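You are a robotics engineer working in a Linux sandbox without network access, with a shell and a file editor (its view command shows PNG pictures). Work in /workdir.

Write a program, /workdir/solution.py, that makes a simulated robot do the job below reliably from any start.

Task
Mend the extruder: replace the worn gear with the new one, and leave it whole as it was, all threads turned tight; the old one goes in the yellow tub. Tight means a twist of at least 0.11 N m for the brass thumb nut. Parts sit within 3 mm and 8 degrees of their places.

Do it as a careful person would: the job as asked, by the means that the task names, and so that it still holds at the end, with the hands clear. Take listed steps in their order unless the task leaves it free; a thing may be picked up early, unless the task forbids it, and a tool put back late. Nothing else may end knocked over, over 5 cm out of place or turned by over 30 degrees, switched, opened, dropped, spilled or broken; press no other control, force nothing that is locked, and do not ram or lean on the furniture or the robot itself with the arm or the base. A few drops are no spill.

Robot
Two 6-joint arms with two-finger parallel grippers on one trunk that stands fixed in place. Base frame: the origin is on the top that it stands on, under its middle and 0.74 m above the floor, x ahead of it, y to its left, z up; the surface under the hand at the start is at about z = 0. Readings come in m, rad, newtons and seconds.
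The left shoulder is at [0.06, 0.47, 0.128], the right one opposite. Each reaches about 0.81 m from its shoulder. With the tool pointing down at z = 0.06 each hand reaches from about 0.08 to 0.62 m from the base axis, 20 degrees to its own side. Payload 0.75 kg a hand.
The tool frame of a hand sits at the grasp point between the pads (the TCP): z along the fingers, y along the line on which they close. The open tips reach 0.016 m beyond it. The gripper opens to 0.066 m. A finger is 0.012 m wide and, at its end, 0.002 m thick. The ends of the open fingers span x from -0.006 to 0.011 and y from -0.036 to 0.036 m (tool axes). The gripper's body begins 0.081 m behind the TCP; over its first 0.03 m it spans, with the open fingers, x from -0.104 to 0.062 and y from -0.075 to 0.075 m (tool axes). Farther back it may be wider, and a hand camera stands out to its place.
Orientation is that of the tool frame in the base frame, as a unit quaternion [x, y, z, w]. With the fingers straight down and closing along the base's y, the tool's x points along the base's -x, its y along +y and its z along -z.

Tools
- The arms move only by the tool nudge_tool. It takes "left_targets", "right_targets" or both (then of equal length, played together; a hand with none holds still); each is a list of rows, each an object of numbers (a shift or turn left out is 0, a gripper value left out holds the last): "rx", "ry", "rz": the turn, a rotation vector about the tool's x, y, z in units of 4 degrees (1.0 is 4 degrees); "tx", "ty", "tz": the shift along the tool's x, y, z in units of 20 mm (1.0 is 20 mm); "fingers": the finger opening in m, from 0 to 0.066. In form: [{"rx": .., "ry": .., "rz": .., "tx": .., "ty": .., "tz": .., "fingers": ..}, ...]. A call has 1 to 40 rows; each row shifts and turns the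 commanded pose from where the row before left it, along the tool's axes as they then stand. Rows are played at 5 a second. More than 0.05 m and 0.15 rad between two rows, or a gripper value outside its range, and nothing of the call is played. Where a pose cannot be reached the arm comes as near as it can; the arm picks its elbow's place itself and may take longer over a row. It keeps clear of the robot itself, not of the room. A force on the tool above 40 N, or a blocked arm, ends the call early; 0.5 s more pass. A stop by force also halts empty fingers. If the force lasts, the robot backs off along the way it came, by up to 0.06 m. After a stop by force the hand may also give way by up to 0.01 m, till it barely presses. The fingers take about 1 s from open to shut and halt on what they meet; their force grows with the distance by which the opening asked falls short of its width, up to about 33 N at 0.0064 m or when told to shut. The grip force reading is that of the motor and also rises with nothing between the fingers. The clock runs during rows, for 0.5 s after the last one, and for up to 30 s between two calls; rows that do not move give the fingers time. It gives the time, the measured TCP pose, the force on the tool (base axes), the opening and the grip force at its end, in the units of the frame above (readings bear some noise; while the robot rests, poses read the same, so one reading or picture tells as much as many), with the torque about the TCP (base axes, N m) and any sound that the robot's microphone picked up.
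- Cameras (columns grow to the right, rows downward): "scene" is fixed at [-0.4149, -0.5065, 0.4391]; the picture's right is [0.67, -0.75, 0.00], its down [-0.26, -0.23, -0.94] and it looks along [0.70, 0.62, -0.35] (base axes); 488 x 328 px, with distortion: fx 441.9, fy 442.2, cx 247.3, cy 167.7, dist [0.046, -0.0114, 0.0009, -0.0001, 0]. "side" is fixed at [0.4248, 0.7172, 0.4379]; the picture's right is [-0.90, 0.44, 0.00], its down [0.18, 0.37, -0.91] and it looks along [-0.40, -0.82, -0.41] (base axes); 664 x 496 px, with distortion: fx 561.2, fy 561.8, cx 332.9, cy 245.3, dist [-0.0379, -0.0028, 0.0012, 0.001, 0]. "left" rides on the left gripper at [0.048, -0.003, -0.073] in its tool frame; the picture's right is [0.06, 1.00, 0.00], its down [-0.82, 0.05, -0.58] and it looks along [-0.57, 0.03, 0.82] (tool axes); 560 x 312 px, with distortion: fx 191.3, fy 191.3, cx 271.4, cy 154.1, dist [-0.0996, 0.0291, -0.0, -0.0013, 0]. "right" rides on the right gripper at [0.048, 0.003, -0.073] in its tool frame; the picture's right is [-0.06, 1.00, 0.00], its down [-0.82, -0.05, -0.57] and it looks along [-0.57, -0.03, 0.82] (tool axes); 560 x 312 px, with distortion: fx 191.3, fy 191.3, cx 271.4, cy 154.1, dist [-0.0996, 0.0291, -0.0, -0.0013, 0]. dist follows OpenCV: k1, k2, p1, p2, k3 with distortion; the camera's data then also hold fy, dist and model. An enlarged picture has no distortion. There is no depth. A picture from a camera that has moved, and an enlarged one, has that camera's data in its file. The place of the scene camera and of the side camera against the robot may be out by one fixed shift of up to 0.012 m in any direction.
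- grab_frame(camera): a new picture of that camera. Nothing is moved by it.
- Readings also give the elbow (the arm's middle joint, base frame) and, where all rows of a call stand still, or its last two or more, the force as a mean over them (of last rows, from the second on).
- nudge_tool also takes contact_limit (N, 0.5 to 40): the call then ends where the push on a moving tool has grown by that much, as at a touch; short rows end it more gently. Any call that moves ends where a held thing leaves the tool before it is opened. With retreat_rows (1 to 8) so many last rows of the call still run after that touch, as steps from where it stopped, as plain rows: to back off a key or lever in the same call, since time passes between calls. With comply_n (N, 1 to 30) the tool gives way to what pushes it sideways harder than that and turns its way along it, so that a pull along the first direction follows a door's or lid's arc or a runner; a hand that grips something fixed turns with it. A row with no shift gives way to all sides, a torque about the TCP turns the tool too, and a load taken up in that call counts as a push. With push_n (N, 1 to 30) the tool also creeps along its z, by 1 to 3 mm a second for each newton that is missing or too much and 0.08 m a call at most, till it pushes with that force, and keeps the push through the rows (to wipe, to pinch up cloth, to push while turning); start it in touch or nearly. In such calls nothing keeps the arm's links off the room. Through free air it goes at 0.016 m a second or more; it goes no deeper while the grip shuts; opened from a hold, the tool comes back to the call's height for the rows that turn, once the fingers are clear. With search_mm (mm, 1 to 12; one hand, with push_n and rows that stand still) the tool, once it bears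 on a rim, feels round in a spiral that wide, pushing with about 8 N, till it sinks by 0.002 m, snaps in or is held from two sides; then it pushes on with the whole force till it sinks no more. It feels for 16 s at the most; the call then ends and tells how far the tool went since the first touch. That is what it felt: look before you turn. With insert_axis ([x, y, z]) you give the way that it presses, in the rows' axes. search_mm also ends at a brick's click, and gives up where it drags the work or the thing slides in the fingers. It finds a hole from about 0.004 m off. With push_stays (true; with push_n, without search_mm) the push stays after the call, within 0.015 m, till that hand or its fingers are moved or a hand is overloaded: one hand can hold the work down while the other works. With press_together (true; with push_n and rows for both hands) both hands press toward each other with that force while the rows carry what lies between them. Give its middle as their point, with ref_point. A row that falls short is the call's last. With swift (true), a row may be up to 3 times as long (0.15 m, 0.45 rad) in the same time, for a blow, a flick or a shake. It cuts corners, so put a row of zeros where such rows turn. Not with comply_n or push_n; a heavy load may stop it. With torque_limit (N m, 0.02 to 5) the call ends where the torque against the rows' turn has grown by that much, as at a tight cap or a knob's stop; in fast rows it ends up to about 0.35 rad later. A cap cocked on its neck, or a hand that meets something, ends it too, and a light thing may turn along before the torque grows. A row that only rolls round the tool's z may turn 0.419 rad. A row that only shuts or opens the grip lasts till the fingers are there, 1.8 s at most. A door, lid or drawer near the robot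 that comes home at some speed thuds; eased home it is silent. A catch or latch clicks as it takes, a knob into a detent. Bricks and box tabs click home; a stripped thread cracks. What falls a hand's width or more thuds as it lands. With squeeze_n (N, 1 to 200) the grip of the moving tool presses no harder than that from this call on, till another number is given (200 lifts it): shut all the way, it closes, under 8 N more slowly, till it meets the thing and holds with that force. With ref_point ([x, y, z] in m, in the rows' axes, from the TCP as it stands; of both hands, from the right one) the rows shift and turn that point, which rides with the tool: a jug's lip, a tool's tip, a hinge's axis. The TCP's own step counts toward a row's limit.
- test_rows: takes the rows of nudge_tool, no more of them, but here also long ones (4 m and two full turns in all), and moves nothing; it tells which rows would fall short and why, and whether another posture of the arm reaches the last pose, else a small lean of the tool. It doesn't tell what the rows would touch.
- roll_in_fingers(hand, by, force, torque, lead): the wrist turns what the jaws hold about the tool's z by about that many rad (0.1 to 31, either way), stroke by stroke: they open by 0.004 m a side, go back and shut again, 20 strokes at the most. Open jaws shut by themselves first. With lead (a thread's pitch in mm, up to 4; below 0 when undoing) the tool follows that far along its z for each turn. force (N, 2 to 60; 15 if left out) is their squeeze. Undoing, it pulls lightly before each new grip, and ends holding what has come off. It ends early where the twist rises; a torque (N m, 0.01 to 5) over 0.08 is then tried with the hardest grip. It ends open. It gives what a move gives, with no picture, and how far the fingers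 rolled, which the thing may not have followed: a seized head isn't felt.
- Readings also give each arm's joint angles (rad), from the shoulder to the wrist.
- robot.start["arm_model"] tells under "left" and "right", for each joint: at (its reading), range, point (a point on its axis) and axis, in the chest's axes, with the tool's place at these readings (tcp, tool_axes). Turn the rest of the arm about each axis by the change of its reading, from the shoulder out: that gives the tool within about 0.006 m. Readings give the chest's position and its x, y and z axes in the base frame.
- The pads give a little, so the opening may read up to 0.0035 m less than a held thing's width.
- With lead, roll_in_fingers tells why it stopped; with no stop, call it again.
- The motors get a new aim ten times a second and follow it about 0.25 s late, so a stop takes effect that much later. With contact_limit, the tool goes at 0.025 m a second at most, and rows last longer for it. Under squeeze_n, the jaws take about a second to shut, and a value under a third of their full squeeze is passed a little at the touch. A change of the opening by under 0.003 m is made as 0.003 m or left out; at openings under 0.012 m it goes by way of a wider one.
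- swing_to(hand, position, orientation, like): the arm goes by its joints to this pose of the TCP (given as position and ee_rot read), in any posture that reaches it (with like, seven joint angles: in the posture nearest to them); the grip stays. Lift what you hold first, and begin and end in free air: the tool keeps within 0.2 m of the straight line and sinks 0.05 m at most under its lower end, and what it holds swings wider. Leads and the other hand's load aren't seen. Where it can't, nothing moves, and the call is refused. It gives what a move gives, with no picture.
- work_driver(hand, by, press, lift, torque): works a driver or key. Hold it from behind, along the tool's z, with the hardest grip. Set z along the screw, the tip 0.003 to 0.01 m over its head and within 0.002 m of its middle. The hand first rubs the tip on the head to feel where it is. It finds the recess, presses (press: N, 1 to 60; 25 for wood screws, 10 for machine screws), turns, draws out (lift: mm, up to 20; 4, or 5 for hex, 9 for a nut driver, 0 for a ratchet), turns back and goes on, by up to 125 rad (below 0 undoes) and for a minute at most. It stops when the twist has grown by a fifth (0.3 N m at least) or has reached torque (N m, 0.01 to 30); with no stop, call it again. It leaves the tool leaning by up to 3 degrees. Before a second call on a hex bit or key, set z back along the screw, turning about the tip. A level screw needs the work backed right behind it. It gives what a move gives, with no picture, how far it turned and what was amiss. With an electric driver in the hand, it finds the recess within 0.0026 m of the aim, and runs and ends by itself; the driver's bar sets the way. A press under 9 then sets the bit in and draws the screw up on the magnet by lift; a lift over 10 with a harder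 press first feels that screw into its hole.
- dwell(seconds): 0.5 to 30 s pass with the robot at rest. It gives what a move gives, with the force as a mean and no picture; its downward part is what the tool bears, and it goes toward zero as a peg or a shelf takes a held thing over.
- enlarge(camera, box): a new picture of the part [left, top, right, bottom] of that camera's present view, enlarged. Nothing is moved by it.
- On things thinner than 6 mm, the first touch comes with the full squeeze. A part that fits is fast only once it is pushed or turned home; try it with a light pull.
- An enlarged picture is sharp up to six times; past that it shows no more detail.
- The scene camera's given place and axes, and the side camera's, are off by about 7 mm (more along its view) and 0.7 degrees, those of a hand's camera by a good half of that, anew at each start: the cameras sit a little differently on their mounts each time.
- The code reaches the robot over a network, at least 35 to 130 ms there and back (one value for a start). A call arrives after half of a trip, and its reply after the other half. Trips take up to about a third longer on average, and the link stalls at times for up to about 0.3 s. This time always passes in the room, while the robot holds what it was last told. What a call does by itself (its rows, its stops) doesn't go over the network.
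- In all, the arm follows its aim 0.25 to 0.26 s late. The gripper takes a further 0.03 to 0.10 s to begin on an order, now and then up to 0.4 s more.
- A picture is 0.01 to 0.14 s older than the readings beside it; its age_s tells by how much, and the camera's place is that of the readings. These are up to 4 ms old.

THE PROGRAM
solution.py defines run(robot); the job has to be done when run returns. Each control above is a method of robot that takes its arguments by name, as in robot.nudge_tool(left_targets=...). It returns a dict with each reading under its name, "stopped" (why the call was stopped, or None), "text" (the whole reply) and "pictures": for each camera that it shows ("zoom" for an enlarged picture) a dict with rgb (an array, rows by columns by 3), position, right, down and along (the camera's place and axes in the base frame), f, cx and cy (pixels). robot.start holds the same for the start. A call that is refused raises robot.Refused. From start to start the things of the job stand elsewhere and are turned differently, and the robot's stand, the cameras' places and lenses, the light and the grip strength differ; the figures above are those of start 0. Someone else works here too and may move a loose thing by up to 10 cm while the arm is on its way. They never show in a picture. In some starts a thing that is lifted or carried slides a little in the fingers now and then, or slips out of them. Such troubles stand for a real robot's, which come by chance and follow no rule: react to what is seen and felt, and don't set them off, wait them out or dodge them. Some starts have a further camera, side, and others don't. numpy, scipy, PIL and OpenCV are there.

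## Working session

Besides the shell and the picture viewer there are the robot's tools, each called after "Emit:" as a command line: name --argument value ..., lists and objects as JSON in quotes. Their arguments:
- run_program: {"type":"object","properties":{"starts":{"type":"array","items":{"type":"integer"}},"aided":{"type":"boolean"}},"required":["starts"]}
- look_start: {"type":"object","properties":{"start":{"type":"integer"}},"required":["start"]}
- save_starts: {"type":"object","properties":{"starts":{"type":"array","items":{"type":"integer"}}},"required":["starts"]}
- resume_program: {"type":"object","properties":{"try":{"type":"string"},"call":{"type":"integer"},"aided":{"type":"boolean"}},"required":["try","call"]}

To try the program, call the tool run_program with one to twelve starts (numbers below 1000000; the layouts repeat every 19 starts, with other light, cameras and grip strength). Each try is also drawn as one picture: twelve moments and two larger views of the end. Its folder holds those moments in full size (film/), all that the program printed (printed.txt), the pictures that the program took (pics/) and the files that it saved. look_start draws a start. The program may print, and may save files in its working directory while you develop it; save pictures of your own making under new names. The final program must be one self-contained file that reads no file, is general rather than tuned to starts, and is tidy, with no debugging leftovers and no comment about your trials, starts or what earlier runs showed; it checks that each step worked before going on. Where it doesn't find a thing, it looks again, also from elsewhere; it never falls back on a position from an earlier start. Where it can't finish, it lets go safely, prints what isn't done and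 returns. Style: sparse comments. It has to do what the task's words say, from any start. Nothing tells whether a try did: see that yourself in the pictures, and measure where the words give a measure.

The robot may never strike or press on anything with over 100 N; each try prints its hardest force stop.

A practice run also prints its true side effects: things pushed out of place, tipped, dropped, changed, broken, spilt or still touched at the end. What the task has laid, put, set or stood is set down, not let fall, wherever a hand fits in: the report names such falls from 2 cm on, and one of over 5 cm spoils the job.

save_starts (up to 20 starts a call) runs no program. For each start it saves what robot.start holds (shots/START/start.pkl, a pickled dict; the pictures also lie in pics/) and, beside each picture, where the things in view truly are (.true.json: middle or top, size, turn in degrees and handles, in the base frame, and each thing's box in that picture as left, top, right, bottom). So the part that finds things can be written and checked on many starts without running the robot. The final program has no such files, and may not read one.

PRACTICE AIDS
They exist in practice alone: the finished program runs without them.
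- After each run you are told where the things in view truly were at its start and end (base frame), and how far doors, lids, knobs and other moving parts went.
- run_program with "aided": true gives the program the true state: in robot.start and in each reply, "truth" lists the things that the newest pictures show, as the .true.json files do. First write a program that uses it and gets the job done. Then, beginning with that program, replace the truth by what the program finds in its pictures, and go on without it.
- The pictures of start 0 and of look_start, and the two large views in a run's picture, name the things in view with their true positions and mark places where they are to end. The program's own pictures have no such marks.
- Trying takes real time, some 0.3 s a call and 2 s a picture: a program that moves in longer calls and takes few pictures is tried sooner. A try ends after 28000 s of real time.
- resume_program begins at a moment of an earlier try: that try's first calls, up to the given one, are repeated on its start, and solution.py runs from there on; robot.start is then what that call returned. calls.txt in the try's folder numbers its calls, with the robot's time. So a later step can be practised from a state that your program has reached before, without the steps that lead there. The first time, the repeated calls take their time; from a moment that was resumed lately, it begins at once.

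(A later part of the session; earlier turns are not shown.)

```bash
cd /workdir && cat src/e_table.py src/f_job.py | tail -n +341
```

```text
        held[1, 3] = 0
        arm.load, arm.held = part, held
        return True

    def release(self, arm):
        part, at = arm.load, upright(arm.tool @ arm.held)
        arm.fingers(part.opening)
        arm.load, part.place = None, at

    def check_load(self, arm):
        """Looks how the part sits in the fingers, where it may have slid."""
        model, guess = arm.load.model, arm.tool @ arm.held
        view = arm.look(apply(guess, model.corners(8)))
        seen = match(view, model, guess, HELD_PLATE if model.period else HELD_ROUND, heights=spread(7.5, 2.5))
        if seen is not None:
            arm.held = inv(arm.tool) @ seen

    def take_off(self, arm, part):
        """Takes a plate or the gear off the stand."""
        grasp = part.grasp(self.facing(arm, self.stand) + part.aside - yaw_of(self.stand))
        tool = lambda above: self.stand @ part.home @ shift(z=above) @ grasp
        arm.fingers(part.opening)
        for _ in range(3):
            self.go_to_stand(arm, lambda: tool(TRAVEL - part.home[2, 3] - part.grip))
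            arm.move(tool(16), step=10)
            if not self.see_stand(arm):
                continue
            arm.settle(tool(13), 1.2)
            arm.descend(tool(0))
            if self.grip(arm, part, self.stand @ part.home):
                self.mounted.remove(part)
                arm.move(shift(z=(STUD_TOP if part.model.period else SHAFT_TOP) + 6 - part.home[2, 3]) @ arm.tool,
                         step=3, free=False)
                return
        raise Trouble(f"the {part.name} can't be gripped")

    def lower(self, arm, at):
        """Brings the held part to rest at that pose and lets it go."""
        rest = at @ inv(arm.held)
        arm.move(shift(z=12) @ rest, step=12)
        arm.move(shift(z=-3) @ rest, step=3, free=False)
        self.release(arm)

    def set_down(self, arm, spot):
        """Sets the held part down; the spot's x is the hand's heading."""
        part = arm.load
        self.travel(arm, shift(z=TRAVEL - part.grip - spot[2, 3]) @ spot @ part.grasp(0, arm.lean))
        self.check_load(arm)
        self.lower(arm, nearest_turn(spot, yaw_of(arm.tool @ arm.held), 0))
        arm.move(shift(z=30) @ arm.tool, step=8)
        self.see_loose(arm, part, NEARBY)

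    def pick_up(self, arm, part, grasp):
        """Takes a part that lies loose."""
        self.use(arm)
        arm.fingers(part.opening)
        tool = lambda above: part.place @ shift(z=above) @ grasp
        top = part.model.height
        part.lost, part.failed = True, part.failed + [tool(0)]
        self.travel(arm, tool(top + 6) @ shift(z=-STANDOFF))
        if self.see_loose(arm, part, ROUGH):
            arm.move(tool(top + 6), step=10)
            if self.see_loose(arm, part, NEARBY):
                arm.settle(tool(top + 2), 1.2)
                arm.descend(tool(0))
                if self.grip(arm, part, part.place):
                    part.lost, part.failed = False, []
                    arm.move(shift(z=30) @ arm.tool, step=8)
                    return self.check_load(arm)
        raise Trouble(f"the {part.name} can't be picked up")

    def turn_over(self, arm):
        """Tips the held plate onto its edge, takes a new grip, and tips it on to its other face."""
        part, half, middle = arm.load, arm.load.model.half, arm.load.model.height / 2
        spot = self.spot_for(part, [arm], (TIPPING, TIPPING - 90))
        self.set_down(arm, spot)
        part.place = nearest_turn(part.place, yaw_of(spot), 90)
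        self.pick_up(arm, part, part.grasp(0, TIPPING))
        flat, part.lost = part.place, True
        standing = flat @ shift(z=half) @ turn(-90, ACROSS) @ shift(z=-middle)
        self.lower(arm, standing)
        anew = flat @ shift(z=half - 9) @ part.grasp(0, TIPPING)
        arm.move(shift(z=5) @ anew, step=10)
        arm.settle(anew, 1.5)
        if self.grip(arm, part, standing):
            arm.move(shift(z=20) @ arm.tool, step=8)
            self.lower(arm, flat @ shift(z=2 * middle + 4) @ FLIP)

    def put_on(self, arm, part):
        """Lowers the held part over the studs or the shaft and lets it go."""
        tip = SHAFT_TOP if part.model is NEW else STUD_TOP
        rest, period = part.home[2, 3], part.model.period
        heading = self.facing(arm, self.stand) + part.aside
        if period:
            heading = (heading + arm.heading_to(self.stand[:3, 3])) / 2
        yaw = yaw_of(downward((0, 0, 0), heading) @ arm.held)
        turned = inv(self.stand) @ nearest_turn(self.stand, yaw, period)

        def tool(height):
            return self.stand @ shift(*part.home[:2, 3] + offset, height) @ turned @ inv(arm.held)

        def sinks(height, below):
            arm.move(tool(height), step=3, free=False)
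            if period:
                self.check_load(arm)
            at = (inv(self.stand) @ arm.tool @ arm.held)[:3, 3]
            return at[2] < below and np.linalg.norm(at[:2] - part.home[:2, 3]) < 3

        for attempt, offset in enumerate(2 * DITHER):
            self.go_to_stand(arm, lambda: tool(TRAVEL - part.grip))
            arm.move(tool(tip + 8), step=10)
            self.check_load(arm)
            if not self.see_stand(arm, CLOSE) or not arm.settle(tool(tip + 3), 0.7, 1.5):
                continue
            if part.model is NUT:
                seated = sinks(tip - 5.5, tip - 2.8 + 0.12 * attempt)
            else:
                seated = any(sinks(tip - depth, tip - 3.5) for depth in (5.5, 8)) and sinks(rest - 2, rest + 2.5)
            if seated:
                return self.leave_at_home(arm, part)
        raise Trouble(f"the {part.name} doesn't go on")

    def leave_at_home(self, arm, part):
        self.release(arm)
        arm.move(shift(z=20) @ arm.tool, step=8)
        if not self.is_home(arm, part):
            part.lost = True
            raise Trouble(f"the {part.name} isn't in its place")

    def is_home(self, arm, part):
        """Whether the part is seen in its place on the stand, where it is then counted."""
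        others = [other for other in self.mounted if other is not part]
        self.mounted = others + [part]
        self.see_stand(arm)
        home = self.stand @ part.home
        seen = self.sight(arm, part.model, home, NEARBY)
        if seen is None or apart(seen, home) > 3 or abs(seen[2, 3] - home[2, 3]) > 5:
            self.mounted = others
            return False
        return True

    # ---- nuts

    def wind(self, arm, nut, start):
        """Rolls the open hand to the start of a stroke and grips the nut."""
        arm.send(arm.rest_rows() + [{"fingers": nut.opening / 1000}] + arm.roll_rows(start - arm.roll))
        arm.load = None
        for _ in range(4):
            if not self.see_stand(arm):
                self.above_nut(arm, nut)
                arm.send(arm.rest_rows() + arm.roll_rows(start - arm.roll))
                continue
            target = nut.tool_at(self.stand @ nut.home, yaw_of(arm.tool @ FLIP), (SEAT - nut.home[2, 3]) / 4)
            if arm.tool[2, 3] > target[2, 3] + 15:
                arm.move(shift(z=10) @ target, step=8)
                continue
            arm.settle(target @ shift(0.5), 0.85)
            if self.grip(arm, nut, self.stand @ nut.home):
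                return
        raise Trouble("the thumb nut can't be gripped")

    def above_nut(self, arm, nut):
        arm.fingers(nut.opening)
        self.go_to_stand(arm, lambda: nut.tool_at(self.stand @ nut.home, self.facing(arm, self.stand), 28))

    def unscrew(self, arm, nut):
        """Turns the nut until it can be lifted off."""
        self.above_nut(arm, nut)
        for _ in range(11):
            self.wind(arm, nut, STROKE / 2)
            arm.send(arm.roll_rows(-STROKE))
            nut.set_out(nut.out + STROKE)
            if nut.out > THREAD:
                before = arm.tool[2, 3]
                arm.move(shift(z=3) @ arm.tool, step=2, free=False)
                if arm.tool[2, 3] > before + 1.5:
                    self.mounted.remove(nut)
                    nut.set_out(THREAD)
                    arm.move(shift(z=12) @ arm.tool, step=4)
                    return
        raise Trouble("a thumb nut doesn't come off")

    def screw_on(self, arm, nut):
        """Turns the nut down until the twist stays well above that of its free run."""
        self.above_nut(arm, nut)
        for _ in range(12):
            self.wind(arm, nut, -STROKE / 2)
            arm.move(shift(z=-2) @ arm.tool, step=2, free=False)
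            end, twists = nut.out - STROKE, [0.0]
            while nut.out > end:
                step = min(5 if twists[-1] > 0.05 else max(nut.out - 300, 12), nut.out - end)
                arm.send(arm.roll_rows(step))
                nut.set_out(nut.out - step)
                twists.append(-arm.twist - np.median(nut.idle) if len(nut.idle) >= 4 else 0.0)
                if twists[-1] < 0.05:
                    nut.idle.append(-arm.twist)
                if any(len(twists) > n and min(np.mean(twists[-n:]), twists[-1] + 0.03) > level for n, level in TIGHT):
                    nut.set_out(0.0)
                    return self.leave_at_home(arm, nut)
        raise Trouble("a thumb nut doesn't turn tight")

    # ---- the steps

    def nearest(self, t):
        return min(self.arms, key=lambda arm: arm.distance_to(t[:3, 3]))

    def recover(self, arm, part):
        """Finds a part that isn't where it should be: on the stand, then in ever wider circles."""
        last, part.model = part.place, part.faces[0]
        arm.fingers(part.opening)
        self.travel(arm, shift(z=max(TRAVEL - arm.tool[2, 3], 0)) @ arm.tool)
        if apart(last, self.stand) < 45:
            for aside, back in ((part.aside, 0), (part.aside, 25), (-40, 0)):
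                heading = self.facing(arm, self.stand) + aside
                self.travel(arm, self.over(self.stand @ part.home, heading, back, TRAVEL + 15))
                if self.is_home(arm, part) or self.examine(arm, part, self.stand @ shift(z=part.home[2, 3] + 6), 18):
                    return
        for radius in (130, 320):
            for hand in sorted(self.arms, key=lambda hand: hand is not arm):
                self.use(hand)
                solids, tall = self.solids(part), self.table.tall()
                for t in self.candidates(hand, part.faces[-1], shift(*last[:2, 3], 5), radius):
                    free = gaps_to(solids, t[:3, 3] + 10 * UP * (apart(t, self.stand) < 85)) > -2
                    if free and self.table.gaps(tall, t[:3, 3]) > -10 and self.examine(hand, part, t, 9):
                        return
        raise Lost(f"the {part.name} is nowhere to be seen")

    def locate(self, part):
        if part.lost:
            self.recover(self.active, part)
            part.lost = False

    def let_go(self, arm):
        if arm.load in self.mounted:
            self.release(arm)
        elif arm.load:
            self.set_down(arm, self.spot_for(arm.load, [arm]))

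    def persist(self, step, part):
        """Does the step, and begins it anew after a slip or a failure."""
        for tries_left in range(7, -1, -1):
            try:
                self.let_go(self.active)
                self.locate(part)
                return step(part)
            except Trouble as trouble:
                if isinstance(trouble, Lost) or not tries_left:
                    raise

    def fetch(self, part, arm):
        """Gets the part squarely into that hand, if need be by way of the other and the table."""
        for _ in range(6):
            if part in self.mounted:
                first = arm if arm.works_at(self.stand) else self.nearest(self.stand)
                (self.unscrew if part.model is NUT else self.take_off)(first, part)
            else:
                first, grasp = self.grasp_for(part, arm)
                self.pick_up(first, part, grasp)
            if part.model is not part.faces[0]:
                self.turn_over(first)
                self.locate(part)
            elif first is not arm or first.lean:
                self.set_down(first, self.spot_for(part, [first] if first.lean else [first, arm]))
            else:
                return
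        raise Trouble(f"the {part.name} is out of reach")

    def lay_aside(self, part):
        arm = self.nearest(self.stand)
        self.fetch(part, arm)
        self.let_go(arm)

    def see_tub(self, arm):
        self.travel(arm, self.over(self.tub, arm.heading_to(self.tub[:3, 3]), 90, TRAVEL))
        seen = self.sight(arm, TUB, self.tub, ROUGH)
        self.tub = upright(self.find(arm, TUB, self.tub, 120) if seen is None else seen)

    def discard(self, part):
        arm = self.nearest(self.tub)
        for _ in range(4):
            if part not in self.mounted and np.abs((inv(self.tub) @ part.place)[:2, 3]).max() < 55:
                return
            self.fetch(part, arm)
            self.see_tub(arm)
            self.set_down(arm, shift(*self.tub[:2, 3], 4) @ turn(arm.heading_to(self.tub[:3, 3])))
            self.see_tub(arm)
        raise Trouble(f"the {part.name} doesn't stay in the tub")

    def mount(self, part):
        arm = self.nearest(self.stand)
        if part not in self.mounted:
            if not arm.works_at(part.place) and self.nearest(part.place).works_at(self.stand):
                arm = self.nearest(part.place)
            self.fetch(part, arm)
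            self.put_on(arm, part)
        if part.model is NUT:
            self.screw_on(arm, part)

    def steps(self):
        """What is to be done, in words and as a call."""
        plan = [("take off the {}", self.lay_aside, part) for part in self.nuts + self.plates[::-1]]
        plan += [("put the {} in the tub", self.discard, self.worn)]
        plan += [("fit the {}", self.mount, part) for part in [self.new] + self.plates + self.nuts[::-1]]
        return [("look round", self.survey)] + [(words.format(part.name), partial(self.persist, step, part))
                                                for words, step, part in plan]

    def withdraw(self):
        """Sets down what is still held and takes the hands away."""
        self.let_go(self.active)
        for arm in self.arms:
            self.park(arm)


def run(robot):
    job = Job(robot)
    steps = job.steps()
    try:
        while steps:
            steps[0][1]()
            del steps[0]
    except Exception as trouble:
        print(f"Stopped: {trouble}. Not done: {'; '.join(words for words, _ in steps)}.")
    try:
        job.withdraw()
    except Exception as trouble:
        print(f"The hand isn't clear: {trouble}.")
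```

```bash
cd /workdir && ls runs | tail -40; grep -n TEXT runs/031_*/printed.txt | cut -c1-400 | head -20; cat dev/w1.py; cat dev/drop2.py; cat dev/mk.sh
```

```text
026_start83
026_start84
027_start0
027_start1
027_start2
027_start3
027_start4
027_start5
027_start6
027_start7
028_start10
028_start11
028_start12
028_start13
028_start4
028_start5
028_start8
028_start9
029_start11
029_start14
029_start15
029_start16
029_start17
029_start5
029_start8
029_start9
030_start85
030_start86
030_start87
030_start88
030_start89
030_start90
030_start91
030_start92
030_start93
030_start94
030_start95
030_start96
031_start87
031_start96

import traceback
LOG = dict(fits=[], n=0, depth=0, robot=None, t=0.0, arm=None)
NOTES = []
def say(*a):
    l = '%4.0f c%-3d ' % (LOG['t'], LOG['robot'].n[0]) + ' ' * LOG['depth'] + ' '.join(str(x) for x in a); print(l)
    if a[0] in ('DROP', 'END', '  TRUE', '  found', 'TROUBLE', 'MOVED'): NOTES.append(l)
def ps(t):
    return 'None' if t is None else '(%.1f %.1f %.1f y%.1f t%.1f)' % (*t[:3, 3], yaw_of(t), tilt_of(t))
def brief(x):
    if isinstance(x, Arm): return x.side[0].upper()
    if isinstance(x, (Part, Model)): return x.name
    if isinstance(x, np.ndarray) and x.shape == (4, 4): return ps(x)
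    if isinstance(x, float): return '%.1f' % x
    if isinstance(x, list): return '[' + ','.join(brief(y) for y in x) + ']'
    return '' if callable(x) else str(x)
def traced(cls, name, post=None):
    f = getattr(cls, name)
    def g(self, *a, **k):
        say(name, *[brief(x) for x in a]); LOG['depth'] += 1
        try:
            r = f(self, *a, **k)
            if post: say('->', post(self, r, *a))
            return r
        finally: LOG['depth'] -= 1
    setattr(cls, name, g)
_read = Arm.read
def read(self, reply):
    _read(self, reply); LOG['t'] = reply['time']; self.force = np.array(reply[self.side + '_force'])
    if reply.get('truth'): LOG['truth'] = reply['truth']
    if reply.get('text') and any(w in reply['text'] for w in ('short', 'reach', 'clear', 'near')): say('TEXT', reply['text'][:300].replace('\n', ' | '))
    if reply.get('stopped'): say('STOPPED', self.side, reply['stopped'], 'F', self.force, 'w %.1f' % self.width)
Arm.read = read
_pic = Arm.picture
def picture(self, box=None):
    if LOG['robot'].n[0] > LOG.get('cap', 1500): raise RuntimeError('call cap')
    v = _pic(self, box); LOG['n'] += 1; v.n = LOG['n']; LOG['arm'] = self
    keep('p%03d' % v.n, self, v, truth=LOG.get('truth'), load=self.load and self.load.name, held=self.held); return v
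Arm.picture = picture
_Fit = Fit.__init__
def fit_init(self, *a, **k):
    _Fit(self, *a, **k); LOG['fit'] = self
Fit.__init__ = fit_init
_near = fit_near
def fit_near(*a, **k):
    LOG['fit'] = None; r = _near(*a, **k); LOG['fits'].append((r, LOG['fit'])); return r
_match = match
def match(view, model, guess, doubt, hiding=(), **k):
    LOG['fits'] = []
    r = _match(view, model, guess, doubt, hiding, **k)
    (_, got), f = ([x for x in LOG['fits'] if x[0][1] is r] or [max(LOG['fits'], key=lambda x: x[0][0])])[0]
    pickle.dump(dict(guess=guess, doubt=doubt, hiding=hiding, got=got, name=model.name, edges=model.edges.astype(np.float32), outline=len(model.outline), boxes=model.boxes, ok=r is not None), open('m%03d_%s.pkl' % (view.n, model.name[:4].strip()), 'wb'))
    say('p%03d' % view.n, model.name, 'ok' if r is not None else 'FAIL', '' if f is None else 'sh %.2f n %d %s d %s' % (f.share, f.count, ps(got), to_vec(inv(guess) @ got) * (1, 1, 1, 57.3, 57.3, 57.3)))
    return r
_settle = Arm.settle
def settle(self, *a, **k):
    n = LOG['robot'].n[0]; m = _settle(self, *a, **k); say('settle', LOG['robot'].n[0] - n, m, to_vec(inv(a[0]) @ self.tool) * (1, 1, 1, 57.3, 57.3, 57.3), 'sag', (1000 * self.sag).round(), 'fr', (1000 * self.friction).round(), 'q', self.q); return m
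_desc = Arm.descend
def descend(self, t):
    n = LOG['robot'].n[0]; _desc(self, t); say('descend', LOG['robot'].n[0] - n, to_vec(inv(t) @ self.tool)[:3])
Arm.descend = descend
_mv = Arm.move
def move(self, *a, **k):
    r = _mv(self, *a, **k)
    if self.load and k.get('free') is False and LOG.get('job'): say('  at', ps(inv(LOG['job'].stand) @ self.tool @ self.held), 'F', self.force)
    return r
Arm.move = move
Arm.settle = settle
for n in 'recover survey find_tray find take_off set_down pick_up put_on unscrew screw_on turn_over see_tub'.split():
    if hasattr(Job, n): traced(Job, n)
traced(Job, 'is_home', lambda s, r, *a: r)
traced(Job, 'spot_for', lambda s, r, *a: ps(r))
traced(Job, 'grip', lambda s, r, arm, part, *a: '%s w %.1f F %s held %s' % (r, arm.width, arm.force, ps(arm.held @ np.eye(4)) if r else ''))
traced(Job, 'release', lambda s, r, arm, *a: 'in stand %s F %s' % (ps(inv(s.stand) @ arm.tool @ arm.held), arm.force))
_rr = Arm.send
def send(self, rows, **o):
    r = _rr(self, rows, **o)
    if self.load is not None and self.load.model is NUT and 'rz' in rows[-1] and len(rows[-1]) == 1: say('roll %.0f twist %.3f w %.1f' % (self.roll, self.twist, self.width))
    return r
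Arm.send = send
_rec = Job.recover
def recover(self, arm, part):
    n = LOG['n']; src = mine(self, part); ok = 'LOST'
    try: _rec(self, arm, part); ok = 'home' if part in self.mounted else mine(self, part)
    finally: say('DROP', part.name[:5], 'p%d-%d' % (n + 1, LOG['n']), 'true', rel(part.name), 'found', ok)
Job.recover = recover
_T = Trouble.__init__
def trouble_init(self, *a):
    _T(self, *a)
    if not any(f.name == 'reaches' for f in traceback.extract_stack()): say('TROUBLE', *a)
Trouble.__init__ = trouble_init
traced(Job, 'grasp_for', lambda s, r, part, pref: '%s aside %.0f lean %.0f room %s' % (r[0].side, wrap(yaw_of(part.place @ r[1] @ FLIP) - r[0].heading_to(part.place[:3, 3])), np.degrees(np.arcsin(inv(r[1])[0, 2])), np.ravel(s.room(part, [part.place @ r[1]]))))
def trs(name):
    return [t for t in LOG.get('truth', []) if 'centre' in t and t['name'] == {'guard': 'fan guard', 'fan': 'cooling fan', 'thumb nut': 'brass thumb nut', 'motor': 'extruder motor'}.get(name, name)]
def rel(name):
    s = (trs('motor') or [LOG.get('motor')])[0]; LOG['motor'] = s
    return ' '.join('%s t%s' % (apply(inv(shift(*1000 * np.array(s['centre'][:2])) @ turn(s['yaw'])), 1000 * np.array(t['centre'])).round(), t.get('tilt')) for t in trs(name)) if s else ''
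def mine(job, part):
    s = LOG.get('motor'); S = nearest_turn(upright(job.stand), s['yaw'] if s else 0, 180); S[2, 3] = job.stand[2, 3]
    return '%s t%.0f%s' % (apply(inv(S) @ part.place, (0, 0, part.model.height / 2)).round(), tilt_of(part.place), '' if part.model is part.faces[0] else ' BACK')
_ex = Job.examine
def examine(self, arm, part, guess, across):
    LOG['fits'] = []; r = _ex(self, arm, part, guess, across); fits = [f[0] for f in LOG['fits']]; n = len(TILTS) if part.model.period else 1
    best = [max(fits[i:i + n], key=lambda f: f[0]) for i in range(0, len(fits), n)]
    pickle.dump(dict(guess=guess, across=across, solids=self.solids(part), name=part.name, stand=self.stand, ok=r, fits=fits), open('e%03d.pkl' % LOG['n'], 'wb'))
    say('p%03d' % LOG['n'], 'examine', ps(guess), r, ' | '.join('%.2f %s' % (s, ps(t)) for s, t in best))
    return r
Job.examine = examine
_low = Job.lower
def lower(self, arm, at):
    name = arm.load.name; r = _low(self, arm, at); say('lower', ps(at), '->', ps(arm.tool @ arm.held), 'true', rel(name)); return r
Job.lower = lower
def upgrade(job):
    job.table.points = Table().points
    for a in job.arms: a.chain.limits[4, 0] = 0.25
    job.parts = [job.worn] + job.plates + job.nuts + [job.new]
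    for p in job.parts:
        back = p.model is not getattr(p, 'faces', [p.model])[0]; p.faces = [m for m in (NUT, SINK, SINK_BACK, FAN, FAN_BACK, GUARD, WORN, NEW) if m.name == p.name]; p.model = p.faces[int(back)]; p.lost = getattr(p, 'lost', False); p.failed = []
def run(robot):
    robot, state = restore(robot); LOG['robot'] = robot
    job = Job(robot) if state is None else state
    LOG['job'] = job
    if state is not None:
        LOG["n"] = 500; upgrade(job)
    try:
        job.done = getattr(job, 'done', 0)
        while job.done < len(job.steps()):
            mark(job.done, robot, job)
            job.steps()[job.done][1](); job.done += 1
        job.withdraw()
        say('END')
    except Exception:
        print(traceback.format_exc()[-900:]); NOTES.append(traceback.format_exc().splitlines()[-1])
    print(' ' * 900)
    print('\n'.join(' '.join(n.split()[2:]) for n in NOTES)[-1400:].rjust(1400))

def inject(job, arm):
    part = arm.load; rng = LOG['rng']
    low = rng.random() < 0.25
    r, a = (rng.uniform(2, 12) if low else rng.uniform(8, 75)), rng.uniform(0, 6.3)
    t = part.tool_at(job.stand @ shift(r * np.cos(a), r * np.sin(a), 0), job.facing(arm, job.stand) + rng.uniform(-1, 1) * (12 if low else r / 3), STUD_TOP + 8 if low else TRAVEL - part.grip)
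    if not arm.reaches(shift(z=20) @ t): return
    job.travel(arm, t)
    at = arm.tool @ arm.held; arm.load = None; arm.fingers(46); arm.fingers(58)
    part.place, part.lost = upright(at), True
    raise Trouble('inj %s' % ('low' if low else int(r)))
_to, _po = Job.take_off, Job.put_on
def take_off(self, arm, part):
    _to(self, arm, part)
    if part.model.period and ('off', part.name) not in self.injected:
        self.injected.add(('off', part.name)); inject(self, arm)
def put_on(self, arm, part):
    if part.model.period and ('on', part.name) not in self.injected:
        self.injected.add(('on', part.name)); inject(self, arm)
    _po(self, arm, part)
Job.take_off, Job.put_on = take_off, put_on
_steps = Job.steps
Job.steps = lambda self: _steps(self)[:6] + _steps(self)[8:11]
_run = run
def run(robot):
    LOG['rng'] = np.random.default_rng(int(abs(robot.start['left_position'][0]) * 1e6 + abs(robot.start['right_force'][0]) * 100))
    Job.injected = set()
    _run(robot)
#!/bin/bash
# mk.sh [-m markfile] files...
cd /workdir; M=""; if [ "$1" = -m ]; then M=$2; shift 2; fi
cat src/*.py dev/rec.py "$@" > solution.py
if [ -n "$M" ]; then python3 -c "
import base64,zlib;print('STATE =',base64.b64encode(zlib.compress(open('$M','rb').read())))" >> solution.py; fi
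python3 -c "exec(open('solution.py').read())"
```

```bash
cd /workdir && cp dev/clean_030.py solution.py && ls runs/030_start87 && wc runs/030_start87/calls.txt && tail -n 150 runs/030_start87/calls.txt | cut -c1-220; cat dev/rec.py
```

```text
calls.txt
film
film.png
pics
printed.txt
solution.py
  686  2744 15366 runs/030_start87/calls.txt
537 903.5 s nudge_tool
538 905.8 s nudge_tool
539 908.0 s nudge_tool
540 908.2 s enlarge
541 910.0 s enlarge
542 916.9 s nudge_tool
543 919.7 s nudge_tool
544 921.6 s nudge_tool
545 921.7 s enlarge
546 923.5 s nudge_tool
547 923.6 s enlarge
548 925.1 s nudge_tool
549 926.6 s nudge_tool
550 928.0 s nudge_tool
551 929.5 s nudge_tool
552 930.9 s nudge_tool
553 932.3 s nudge_tool
554 933.8 s nudge_tool
555 935.3 s nudge_tool
556 936.7 s nudge_tool
557 937.6 s nudge_tool
558 939.3 s nudge_tool
559 940.1 s nudge_tool
560 941.8 s nudge_tool
561 942.6 s nudge_tool
562 944.5 s nudge_tool
563 946.4 s nudge_tool
564 947.8 s nudge_tool
565 948.0 s enlarge
566 952.1 s nudge_tool
567 956.6 s nudge_tool
568 956.7 s enlarge
569 959.7 s nudge_tool
570 962.9 s nudge_tool
571 964.4 s nudge_tool
572 966.0 s nudge_tool
573 966.1 s enlarge
574 967.4 s nudge_tool
575 969.7 s nudge_tool
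576 971.3 s nudge_tool
577 972.8 s nudge_tool
578 974.6 s nudge_tool
579 974.7 s enlarge
580 976.8 s nudge_tool
581 976.9 s enlarge
582 978.4 s nudge_tool
583 979.6 s nudge_tool
584 981.3 s nudge_tool
585 983.3 s nudge_tool
586 983.5 s enlarge
587 985.6 s enlarge
588 992.7 s nudge_tool
589 996.0 s nudge_tool
590 997.8 s nudge_tool
591 997.9 s enlarge
592 999.9 s nudge_tool
593 1000.0 s enlarge
594 1001.5 s nudge_tool
595 1003.0 s nudge_tool
596 1004.5 s nudge_tool
597 1006.0 s nudge_tool
598 1007.4 s nudge_tool
599 1008.9 s nudge_tool
600 1010.3 s nudge_tool
601 1011.8 s nudge_tool
602 1013.3 s nudge_tool
603 1014.8 s nudge_tool
604 1016.2 s nudge_tool
605 1017.7 s nudge_tool
606 1019.1 s nudge_tool
607 1020.6 s nudge_tool
608 1022.1 s nudge_tool
609 1023.5 s nudge_tool
610 1025.0 s nudge_tool
611 1026.4 s nudge_tool
612 1027.8 s nudge_tool
613 1029.3 s nudge_tool
614 1030.7 s nudge_tool
615 1032.3 s nudge_tool
616 1033.7 s nudge_tool
617 1035.1 s nudge_tool
618 1037.0 s nudge_tool
619 1038.2 s nudge_tool
620 1040.9 s nudge_tool
621 1042.3 s nudge_tool
622 1044.9 s nudge_tool
623 1046.4 s nudge_tool
624 1048.8 s nudge_tool
625 1050.3 s nudge_tool
626 1052.7 s nudge_tool
627 1054.2 s nudge_tool
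628 1056.6 s nudge_tool
629 1058.1 s nudge_tool
630 1060.5 s nudge_tool
631 1063.0 s nudge_tool
632 1064.6 s nudge_tool
633 1065.6 s nudge_tool
634 1067.3 s nudge_tool
635 1070.1 s nudge_tool
636 1070.3 s enlarge
637 1072.3 s enlarge
638 1079.4 s nudge_tool
639 1081.2 s nudge_tool
640 1083.1 s nudge_tool
641 1084.9 s nudge_tool
642 1085.0 s enlarge
643 1087.0 s nudge_tool
644 1087.2 s enlarge
645 1088.7 s nudge_tool
646 1090.1 s nudge_tool
647 1091.6 s nudge_tool
648 1093.0 s nudge_tool
649 1094.5 s nudge_tool
650 1095.9 s nudge_tool
651 1097.3 s nudge_tool
652 1098.8 s nudge_tool
653 1100.2 s nudge_tool
654 1101.7 s nudge_tool
655 1103.1 s nudge_tool
656 1104.5 s nudge_tool
657 1106.0 s nudge_tool
658 1107.4 s nudge_tool
659 1108.9 s nudge_tool
660 1110.3 s nudge_tool
661 1111.8 s nudge_tool
662 1113.3 s nudge_tool
663 1115.0 s nudge_tool
664 1116.4 s nudge_tool
665 1117.8 s nudge_tool
666 1119.3 s nudge_tool
667 1120.7 s nudge_tool
668 1122.2 s nudge_tool
669 1124.1 s nudge_tool
670 1125.6 s nudge_tool
671 1127.8 s nudge_tool
672 1129.3 s nudge_tool
673 1131.5 s nudge_tool
674 1133.0 s nudge_tool
675 1135.0 s nudge_tool
676 1136.5 s nudge_tool
677 1138.5 s nudge_tool
678 1139.9 s nudge_tool
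679 1142.0 s nudge_tool
680 1143.4 s nudge_tool
681 1145.5 s nudge_tool
682 1147.3 s nudge_tool
683 1149.2 s nudge_tool
684 1150.0 s nudge_tool
685 1153.1 s nudge_tool
686 1157.5 s nudge_tool


import pickle, time
np.set_printoptions(precision=2, suppress=True, linewidth=200)
def keep(name, arm, view, **extra):
    cv2.imwrite(name + '.jpg', view.rgb[..., ::-1], [1, 97, cv2.IMWRITE_JPEG_SAMPLING_FACTOR, cv2.IMWRITE_JPEG_SAMPLING_FACTOR_444])
    v = View.__new__(View); v.__dict__.update(view.__dict__); d = dict(v.__dict__); d.pop('smooth'); d.pop('rgb'); d.pop('mask', 0)
    pickle.dump(dict(view=d, q=arm.q, tool=arm.tool, eye=arm.eye, width=arm.width, side=arm.side, bias=arm.bias, **extra), open(name + '.pkl', 'wb'))
def truth(reply, name, k=0):
    t = [t for t in reply['truth'] if t['name'] == name and 'centre' in t][k]
    return shift(*(1000 * np.array(t['centre']))) @ turn(t['yaw'])
import base64, zlib, io
class Count:
    def __init__(s, robot, n=0): s.__dict__['r'] = robot; s.__dict__['n'] = [n]
    def __getattr__(s, k):
        v = getattr(s.r, k)
        if k in ('start', 'Refused'): return v
        def f(**kw):
            s.n[0] += 1; r = v(**kw)
            if r.get('truth') and 'LOG' in globals(): LOG['truth'] = r['truth']
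            return r
        return f
class Pk(pickle.Pickler):
    def persistent_id(s, o):
        if isinstance(o, Count): return ('robot',)
        if isinstance(o, type) and globals().get(o.__name__) is o and o.__module__ == __name__: return ('class', o.__name__)
        if isinstance(o, np.ndarray) and o.ndim == 3 and o.size > 1e5: return ('blank', o.shape, o.dtype.str)
    def reducer_override(s, o):
        if not isinstance(o, type) and type(o).__module__ == __name__ and not callable(o): return (object.__new__, (type(o),), o.__dict__)
        return NotImplemented
def mark(name, robot, state):
    with open(f'mark_{name}_{robot.n[0]}.bin', 'wb') as f: Pk(f, 4).dump((robot.n[0], state))
def restore(robot):
    c = Count(robot)
    if 'STATE' not in globals(): return c, None
    u = type('U', (pickle.Unpickler,), {'persistent_load': lambda s, p: c if p[0] == 'robot' else globals()[p[1]] if p[0] == 'class' else np.zeros(p[1], p[2])})
    c.n[0], state = u(io.BytesIO(zlib.decompress(base64.b64decode(STATE)))).load()
    return c, state
```

```bash
cd /workdir && cat > dev/diag1.py <<'EOF'
def run(robot):
    np.set_printoptions(precision=3, suppress=True, linewidth=200)
    s = robot.start
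    print(s['text'])
    print([k for k in s.keys()])
    for rows in ([{"tz": 0}] * 3, [{"tz": -0.5}] * 2, [{"tz": 0.5}] * 2, [{"tx": 0.25}] * 2, [{"tx": -0.25}] * 2, [{"ty": 0.25}] * 2, [{"ty": -0.25}] * 2):
        r = robot.nudge_tool(right_targets=rows)
        print(rows[0], np.array(r['right_position']) * 1000, r['right_joint angles'], r['right_force'], r['stopped'], '|', r['text'][:200].split('\n')[0])
    print(robot.test_rows(right_targets=[{"tz": 0.25}] * 4)['text'])
    robot.grab_frame(camera='scene'); robot.grab_frame(camera='right')
EOF
cat src/*.py dev/diag1.py > solution.py; sed -n 440,540p runs/030_start87/calls.txt | awk '{printf "%s:%s ", $1, substr($4,1,3)}'
```

```text
440:nud 441:nud 442:nud 443:enl 444:nud 445:enl 446:nud 447:nud 448:nud 449:nud 450:nud 451:nud 452:nud 453:nud 454:nud 455:nud 456:nud 457:nud 458:nud 459:nud 460:nud 461:nud 462:nud 463:nud 464:nud 465:nud 466:nud 467:nud 468:nud 469:nud 470:nud 471:nud 472:nud 473:nud 474:nud 475:nud 476:nud 477:nud 478:nud 479:nud 480:nud 481:nud 482:nud 483:nud 484:nud 485:nud 486:nud 487:nud 488:enl 489:enl 490:nud 491:nud 492:nud 493:nud 494:enl 495:nud 496:enl 497:nud 498:nud 499:nud 500:nud 501:nud 502:nud 503:nud 504:nud 505:nud 506:nud 507:nud 508:nud 509:nud 510:nud 511:nud 512:nud 513:nud 514:nud 515:nud 516:nud 517:nud 518:nud 519:nud 520:nud 521:nud 522:nud 523:nud 524:nud 525:nud 526:nud 527:nud 528:nud 529:nud 530:nud 531:nud 532:nud 533:nud 534:nud 535:nud 536:nud 537:nud 538:nud 539:nud 540:enl 
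```

Emit:
resume_program --try "030_start87" --call 607 --aided true

```text
start 87: the program ran to its end; ended at 1028 s after 10 calls; force stops 0; side effects: none; picture: runs/032_start87/film.png
truly, at the start (base frame, m): extruder motor middle [0.165, -0.022, 0.053], turned -130.0 degrees; idler lever middle [0.15, -0.029, 0.06], turned -130.0 degrees; aluminium spacer middle [0.163, 0.0, 0.06], turned -130.0 degrees; heat sink middle [0.165, -0.022, 0.076], turned -130.0 degrees; cooling fan middle [0.165, -0.022, 0.087], turned -130.0 degrees; fan guard middle [0.165, -0.022, 0.095], turned -130.0 degrees; new gear middle [0.299, 0.299, 0.012], turned -64.0 degrees; brass thumb nut middle [0.163, 0.0, 0.104], turned -130.0 degrees; brass thumb nut middle [0.167, -0.044, 0.104], turned -130.0 degrees; worn gear middle [0.165, -0.022, 0.06], turned -130.0 degrees; yellow tub top [0.287, -0.234, 0.004], turned -106.0 degrees; extruder leaflet middle [0.498, -0.073, 0.133], turned -90.0 degrees; yellow tub middle [0.287, -0.234, 0.015], turned -106.0 degrees; spare part dish middle [0.299, 0.299, 0.006], turned -64.0 degrees
truly, at the end (base frame, m): extruder motor middle [0.165, -0.022, 0.053], turned -130.0 degrees; idler lever middle [0.149, -0.029, 0.06], turned -130.0 degrees; aluminium spacer middle [0.163, 0.0, 0.06], turned -130.0 degrees; heat sink middle [0.136, -0.143, 0.01], turned -72.0 degrees; cooling fan middle [0.236, -0.105, 0.005], turned -85.0 degrees; fan guard middle [0.169, -0.13, 0.003], turned -140.0 degrees; new gear middle [0.299, 0.299, 0.012], turned -64.0 degrees; brass thumb nut middle [0.271, 0.043, 0.007], turned -156.0 degrees; brass thumb nut middle [0.268, -0.054, 0.007], turned 175.0 degrees; worn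 gear middle [0.165, -0.022, 0.06], turned -130.0 degrees; yellow tub top [0.287, -0.234, 0.004], turned -106.0 degrees; yellow tub middle [0.287, -0.234, 0.015], turned -106.0 degrees; spare part dish middle [0.299, 0.299, 0.006], turned -64.0 degrees; extruder leaflet middle [0.498, -0.073, 0.133], turned -90.0 degrees
time: 1020.6
left_position: [0.2008, 0.3936, 0.278]
left_ee_rot: [0.713, 0.701, 0.008, -0.002]
left_force: [-0.7, -0.3, -0.3]
left_wrist_torque: [0.0, 0.02, 0.01]
left_width: 0.0659
left_gripper_force: 0.1
left_joint angles: [0.518, -0.637, 0.0, 1.962, -0.017, 1.817, -1.075]
left_elbow: [-0.054, 0.535, 0.405]
right_position: [0.1536, -0.1445, 0.0434]
right_ee_rot: [-0.208, 0.969, 0.025, 0.131]
right_force: [0.7, 1.6, 4.1]
right_wrist_torque: [-0.16, -0.08, 0.15]
right_width: 0.0586
right_gripper_force: 0.0
right_joint angles: [1.424, 0.052, 0.0, 2.197, -0.325, 0.778, 1.22]
right_elbow: [0.0711, -0.3959, 0.4251]
right joints allow a turn about the tool's z of: [1.745, -4.189]
chest position: [-0.0001, -0.0001, 0.1279]
chest axes: [[1.0, 0.0, 0.0], [0.0, 1.0, 0.0], [0.0, 0.0, 1.0]]
['stopped', 'text', 'time', 'left_position', 'left_ee_rot', 'left_force', 'left_wrist_torque', 'left_width', 'left_gripper_force', 'left_joint angles', 'left_elbow', 'right_position', 'right_ee_rot', 'right_force', 'right_wrist_torque', 'right_width', 'right_gripper_force', 'right_joint angles', 'right_elbow', "right joints allow a turn about the tool's z of", 'chest position', 'chest axes', 'truth', 'pictures', 'arm_model']
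{'tz': 0} [ 153.  -144.7   42.6] [1.424, 0.052, 0.0, 2.199, -0.325, 0.777, 1.222] [1.9, 0.5, 3.7] None | time: 1021.8
{'tz': -0.5} [ 147.1 -152.    52.1] [1.442, 0.023, 0.0, 2.196, -0.307, 0.84, 1.22] [1.1, -1.5, -7.0] None | time: 1022.8
{'tz': 0.5} [ 147.6 -143.2   42.1] [1.44, 0.059, 0.0, 2.194, -0.319, 0.785, 1.22] [-1.9, -0.7, 3.5] None | time: 1023.9
{'tx': 0.25} [ 142.1 -148.1   37.1] [1.457, 0.059, 0.0, 2.213, -0.326, 0.78, 1.255] [2.1, 7.0, -0.2] None | time: 1024.9
{'tx': -0.25} [ 146.9 -148.8   37.8] [1.442, 0.059, 0.0, 2.208, -0.321, 0.785, 1.229] [-2.6, -4.9, -2.3] None | time: 1026.0
{'ty': 0.25} [ 147.3 -139.5   39.3] [1.445, 0.08, 0.0, 2.175, -0.321, 0.794, 1.23] [0.5, -7.8, -0.3] None | time: 1027.0
{'ty': -0.25} [ 146.7 -142.7   37.5] [1.443, 0.075, 0.0, 2.189, -0.321, 0.785, 1.23] [0.0, 10.3, -1.9] None | time: 1028.0
every row is in reach
```

```bash
cd /workdir && cp dev/clean_030.py solution.py && grep -h "settle" runs/031_*/printed.txt | awk 'NR%3==0' | cut -c1-230 | head -50
```

```text
 102 c76   settle 2 True [ 0.49 -0.07 -0.15  0.16 -0.11  0.  ] sag [ -2. -16. -12.  -1.   3.  -2.] fr [11.  8. 12.  1.  3.  9.] q [ 1.36  0.47  1.26 -0.04  1.43  2.87]
 149 c101  settle 3 True [ 0.53  0.05 -0.79  0.04  0.07  0.08] sag [ -3. -16. -14.  -1.   4.  -2.] fr [ 9.  8. 12.  2.  3.  9.] q [ 1.36  0.47  1.26 -0.04  1.43  2.87]
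 222 c145  settle 8 True [-0.47 -0.25 -0.4   0.03 -0.1  -0.01] sag [ -3. -15. -14.  -1.   7.  -3.] fr [7. 9. 9. 3. 2. 8.] q [ 1.33  0.32  1.49 -0.04  1.34  2.86]
 273 c172  settle 1 True [-0.23 -0.5  -0.7   0.05 -0.05 -0.01] sag [ -3. -17.  -7.  -0.   0.  -2.] fr [ 7.  8. 10.  3.  3.  8.] q [ 1.33  0.32  1.49 -0.04  1.35  2.86]
 332 c207  settle 3 True [ 0.07  0.67 -0.78 -0.02  0.02  0.28] sag [ -1. -20.  -8.  -0.   3.  -2.] fr [ 6.  9. 10.  3.  2.  9.] q [ 1.35  0.39  1.37 -0.04  1.38  0.4 ]
 404 c260  settle 2 True [ 0.6  -0.25 -0.89 -0.2  -0.26  0.06] sag [  1. -18.  -7.  -0.  -3.  -1.] fr [ 4. 11. 11.  3.  4.  7.] q [ 1.35  0.4   1.43 -0.04  1.31  0.4 ]
 493 c322  settle 2 True [-0.04 -0.41  1.25  0.25  0.05  0.32] sag [ -1. -15. -13.   0.  -2.  -2.] fr [2. 8. 9. 4. 2. 7.] q [ 1.36  0.57  1.19 -0.01  1.39 -0.36]
 558 c372  settle 1 True [-0.58  0.95 -0.06 -0.   -0.14  0.27] sag [  2. -15.  -8.  -2.  -2.  -3.] fr [ 6.  7. 10.  1.  1.  9.] q [ 1.1   0.56  1.43 -0.04  1.17  0.47]
 615 c422  settle 2 True [-0.64  0.36  1.02 -0.02  0.18 -0.07] sag [  2. -13.  -8.  -3.  -4.   1.] fr [ 9.  9. 12.  1.  3.  8.] q [ 1.34  0.4   1.35 -0.03  1.4   0.39]
 673 c475  settle 5 True [-0.01  0.97 -0.46  0.08  0.05  0.07] sag [  2. -13. -11.  -2.  -3.   1.] fr [ 6. 11. 10.  2.  2.  7.] q [ 1.33  0.32  1.5  -0.04  1.34 -2.88]
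 723 c503  settle 5 True [ 0.32 -0.6  -0.4   0.   -0.05  0.01] sag [  3. -14. -10.  -2.  -1.   2.] fr [ 7. 11. 10.  2.  1.  9.] q [ 1.33  0.32  1.49 -0.04  1.34 -2.87]
 770 c532  settle 1 True [ 0.07  0.64  0.83 -0.19 -0.08 -0.  ] sag [  3. -15. -10.  -2.   1.   3.] fr [ 7. 10. 10.  3.  1. 10.] q [ 1.33  0.32  1.5  -0.04  1.33 -2.87]
 846 c605  settle 3 True [-0.22 -0.58 -0.85  0.07 -0.12 -0.11] sag [  4. -19.  -4.  -2.  -3.   5.] fr [ 6. 11. 10.  2.  2.  7.] q [ 1.36  0.47  1.25 -0.04  1.44 -2.86]
 896 c633  settle 4 True [ 0.56  0.43  0.67 -0.06  0.02 -0.02] sag [  4. -16.  -9.  -1.  -2.   4.] fr [ 6. 12.  9.  4.  2.  4.] q [ 1.36  0.47  1.25 -0.04  1.43 -2.87]
 944 c662  settle 2 True [-0.5   0.02 -1.88  0.13  0.08 -0.03] sag [  4. -16.  -4.  -2.  -7.   5.] fr [ 6. 12. 10.  3.  2.  7.] q [ 1.36  0.47  1.26 -0.04  1.43 -2.88]
  96 c70   settle 1 True [ 0.14 -0.7   0.57 -0.08 -0.05  0.15] sag [ -2. -12. -12.   0.   2.  -3.] fr [ 5.  8. 11.  4.  2.  5.] q [1.31 0.19 1.69 0.04 1.2  2.88]
 132 c87   settle 3 True [-0.38  0.41  0.14  0.29  0.15  0.15] sag [ -2. -11. -13.   1.   3.  -4.] fr [ 6.  8. 11.  4.  2.  4.] q [1.3  0.19 1.69 0.05 1.2  2.86]
 190 c120  settle 2 True [ 0.62  0.31  0.36 -0.04  0.14 -0.02] sag [ -2. -13. -15.   1.   7.  -6.] fr [ 4. 10. 11.  5.  2.  4.] q [1.41 0.16 1.73 0.04 1.18 2.87]
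 225 c136  settle 2 True [-0.15  0.2  -0.18  0.03 -0.01  0.31] sag [ -3. -13. -15.   0.   7.  -7.] fr [ 3. 10. 11.  4.  2.  2.] q [1.41 0.16 1.72 0.04 1.19 2.88]
 280 c167  settle 1 True [-0.13  0.69 -0.49  0.46 -0.11 -0.11] sag [ -3. -17. -14.   0.   4.  -7.] fr [ 4. 11. 11.  4.  3.  3.] q [ 1.37  0.17  1.71  0.04  1.19 -1.03]
 383 c233  settle 3 True [-0.35  0.47  0.43 -0.14  0.17 -0.22] sag [ -4. -11. -20.  -0.  12.  -8.] fr [ 5.  9. 10.  3.  2.  4.] q [ 1.36  0.21  1.77  0.05  1.09 -1.61]
 482 c300  settle 3 True [ 0.1   0.07 -1.39  0.29  0.13  0.15] sag [ -4. -12. -23.   1.  11.  -9.] fr [ 4.  7. 13.  5.  2.  3.] q [ 1.36  0.2   1.77  0.05  1.1  -1.61]
 553 c360  settle 2 True [ 0.05  0.38 -1.01 -0.01 -0.18  0.09] sag [ -7.  -7. -22.   1.  13. -12.] fr [ 4.  8. 11.  4.  3.  1.] q [ 1.18 -0.    2.28  0.04  0.79 -0.05]
 606 c403  settle 1 True [-0.04  0.41 -0.52  0.06 -0.01  0.3 ] sag [ -6. -12. -19.   1.   9. -13.] fr [ 4.  8. 10.  5.  2.  4.] q [ 1.38  0.18  1.68  0.03  1.22 -1.01]
 651 c444  settle 2 True [-0.44  0.09 -1.1   0.2  -0.01  0.33] sag [ -7. -17. -17.   1.   9. -14.] fr [ 4.  9. 12.  5.  3.  5.] q [ 1.42  0.15  1.71  0.04  1.21 -0.96]
 689 c470  settle 1 True [-0.08  0.15 -0.35  0.05 -0.02  0.02] sag [ -7. -14. -19.   1.  11. -13.] fr [ 4. 10. 12.  4.  2.  5.] q [ 1.42  0.16  1.72  0.04  1.19 -2.87]
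 725 c488  settle 1 True [-0.37  0.71  0.73 -0.08 -0.04  0.16] sag [ -6. -14. -20.   1.  13. -14.] fr [ 5. 10. 11.  5.  2.  5.] q [ 1.41  0.16  1.73  0.04  1.18 -2.87]
 798 c554  settle 1 True [ 0.19  0.66 -0.48  0.13 -0.04 -0.23] sag [ -5. -15. -21.   1.  12. -12.] fr [ 4. 11. 11.  4.  2.  7.] q [ 1.3   0.17  1.68  0.04  1.22 -1.09]
 837 c581  settle 1 True [-0.23  0.12 -0.14 -0.01 -0.1   0.01] sag [ -5. -16. -18.  -0.  10. -11.] fr [ 4. 11. 11.  2.  2.  3.] q [ 1.3   0.19  1.69  0.04  1.2  -2.87]
 875 c600  settle 1 True [-0.61  0.08 -0.21  0.31 -0.05 -0.16] sag [ -5. -16. -19.  -1.  12. -10.] fr [ 5. 11. 11.  1.  1.  6.] q [ 1.3   0.19  1.69  0.05  1.2  -2.88]
```

```bash
cd /workdir && awk '{printf "%s:%s%s ", $1, substr($4,1,1), ($4=="nudge_tool"?"":"*")} END{print ""}' runs/030_start87/calls.txt | tr ' ' '\n' | grep '\*' | tr '\n' ' '; echo; ls runs/030_start87/pics | head -5; ls runs/030_start87/pics | wc -l; cat dev/sheet.py
```

```text
1:s* 2:s* 9:e* 11:e* 13:e* 14:e* 16:e* 19:e* 21:e* 23:e* 25:e* 28:e* 30:e* 32:e* 33:e* 35:e* 38:e* 40:e* 42:e* 44:e* 46:e* 47:e* 50:e* 51:e* 55:e* 57:e* 59:e* 75:e* 80:e* 94:e* 105:e* 115:e* 120:e* 130:e* 135:e* 139:e* 141:e* 143:e* 153:e* 163:e* 171:e* 179:e* 192:e* 198:e* 209:e* 214:e* 218:e* 220:e* 229:e* 234:e* 238:e* 240:e* 251:e* 256:e* 260:e* 262:e* 269:s* 273:e* 274:e* 278:e* 280:e* 293:e* 297:e* 302:e* 307:e* 309:e* 314:s* 318:e* 319:e* 323:e* 325:e* 330:e* 332:e* 337:e* 342:e* 344:e* 351:e* 386:e* 387:e* 388:e* 392:e* 394:e* 437:e* 438:e* 443:e* 445:e* 488:e* 489:e* 494:e* 496:e* 540:e* 541:e* 545:e* 547:e* 565:e* 568:e* 573:e* 579:e* 581:e* 586:e* 587:e* 591:e* 593:e* 636:e* 637:e* 642:e* 644:e* 
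000_left.json
000_left.png
000_right.json
000_right.png
000_scene.json
214
import sys,glob,cv2,numpy as np
run,cols,w=sys.argv[1],int(sys.argv[2]),int(sys.argv[3]); lo,hi=int(sys.argv[4]),int(sys.argv[5])
ims=[]
for f in sorted(glob.glob(f'/workdir/runs/{run}/pics/*zoom.png'),key=lambda f:int(f.split('/')[-1].split('_')[0])):
    n=int(f.split('/')[-1].split('_')[0])
    if lo<=n<=hi:
        im=cv2.resize(cv2.imread(f),(w,int(w*312/560)),interpolation=cv2.INTER_AREA); im=(255*(im/255.)**.75).astype(np.uint8); cv2.putText(im,str(n),(3,14),0,.5,(0,255,255)); ims.append(im)
while len(ims)%cols: ims.append(ims[0]*0)
cv2.imwrite('/workdir/pics/m.png',np.vstack([np.hstack(ims[i:i+cols]) for i in range(0,len(ims),cols)]))
```

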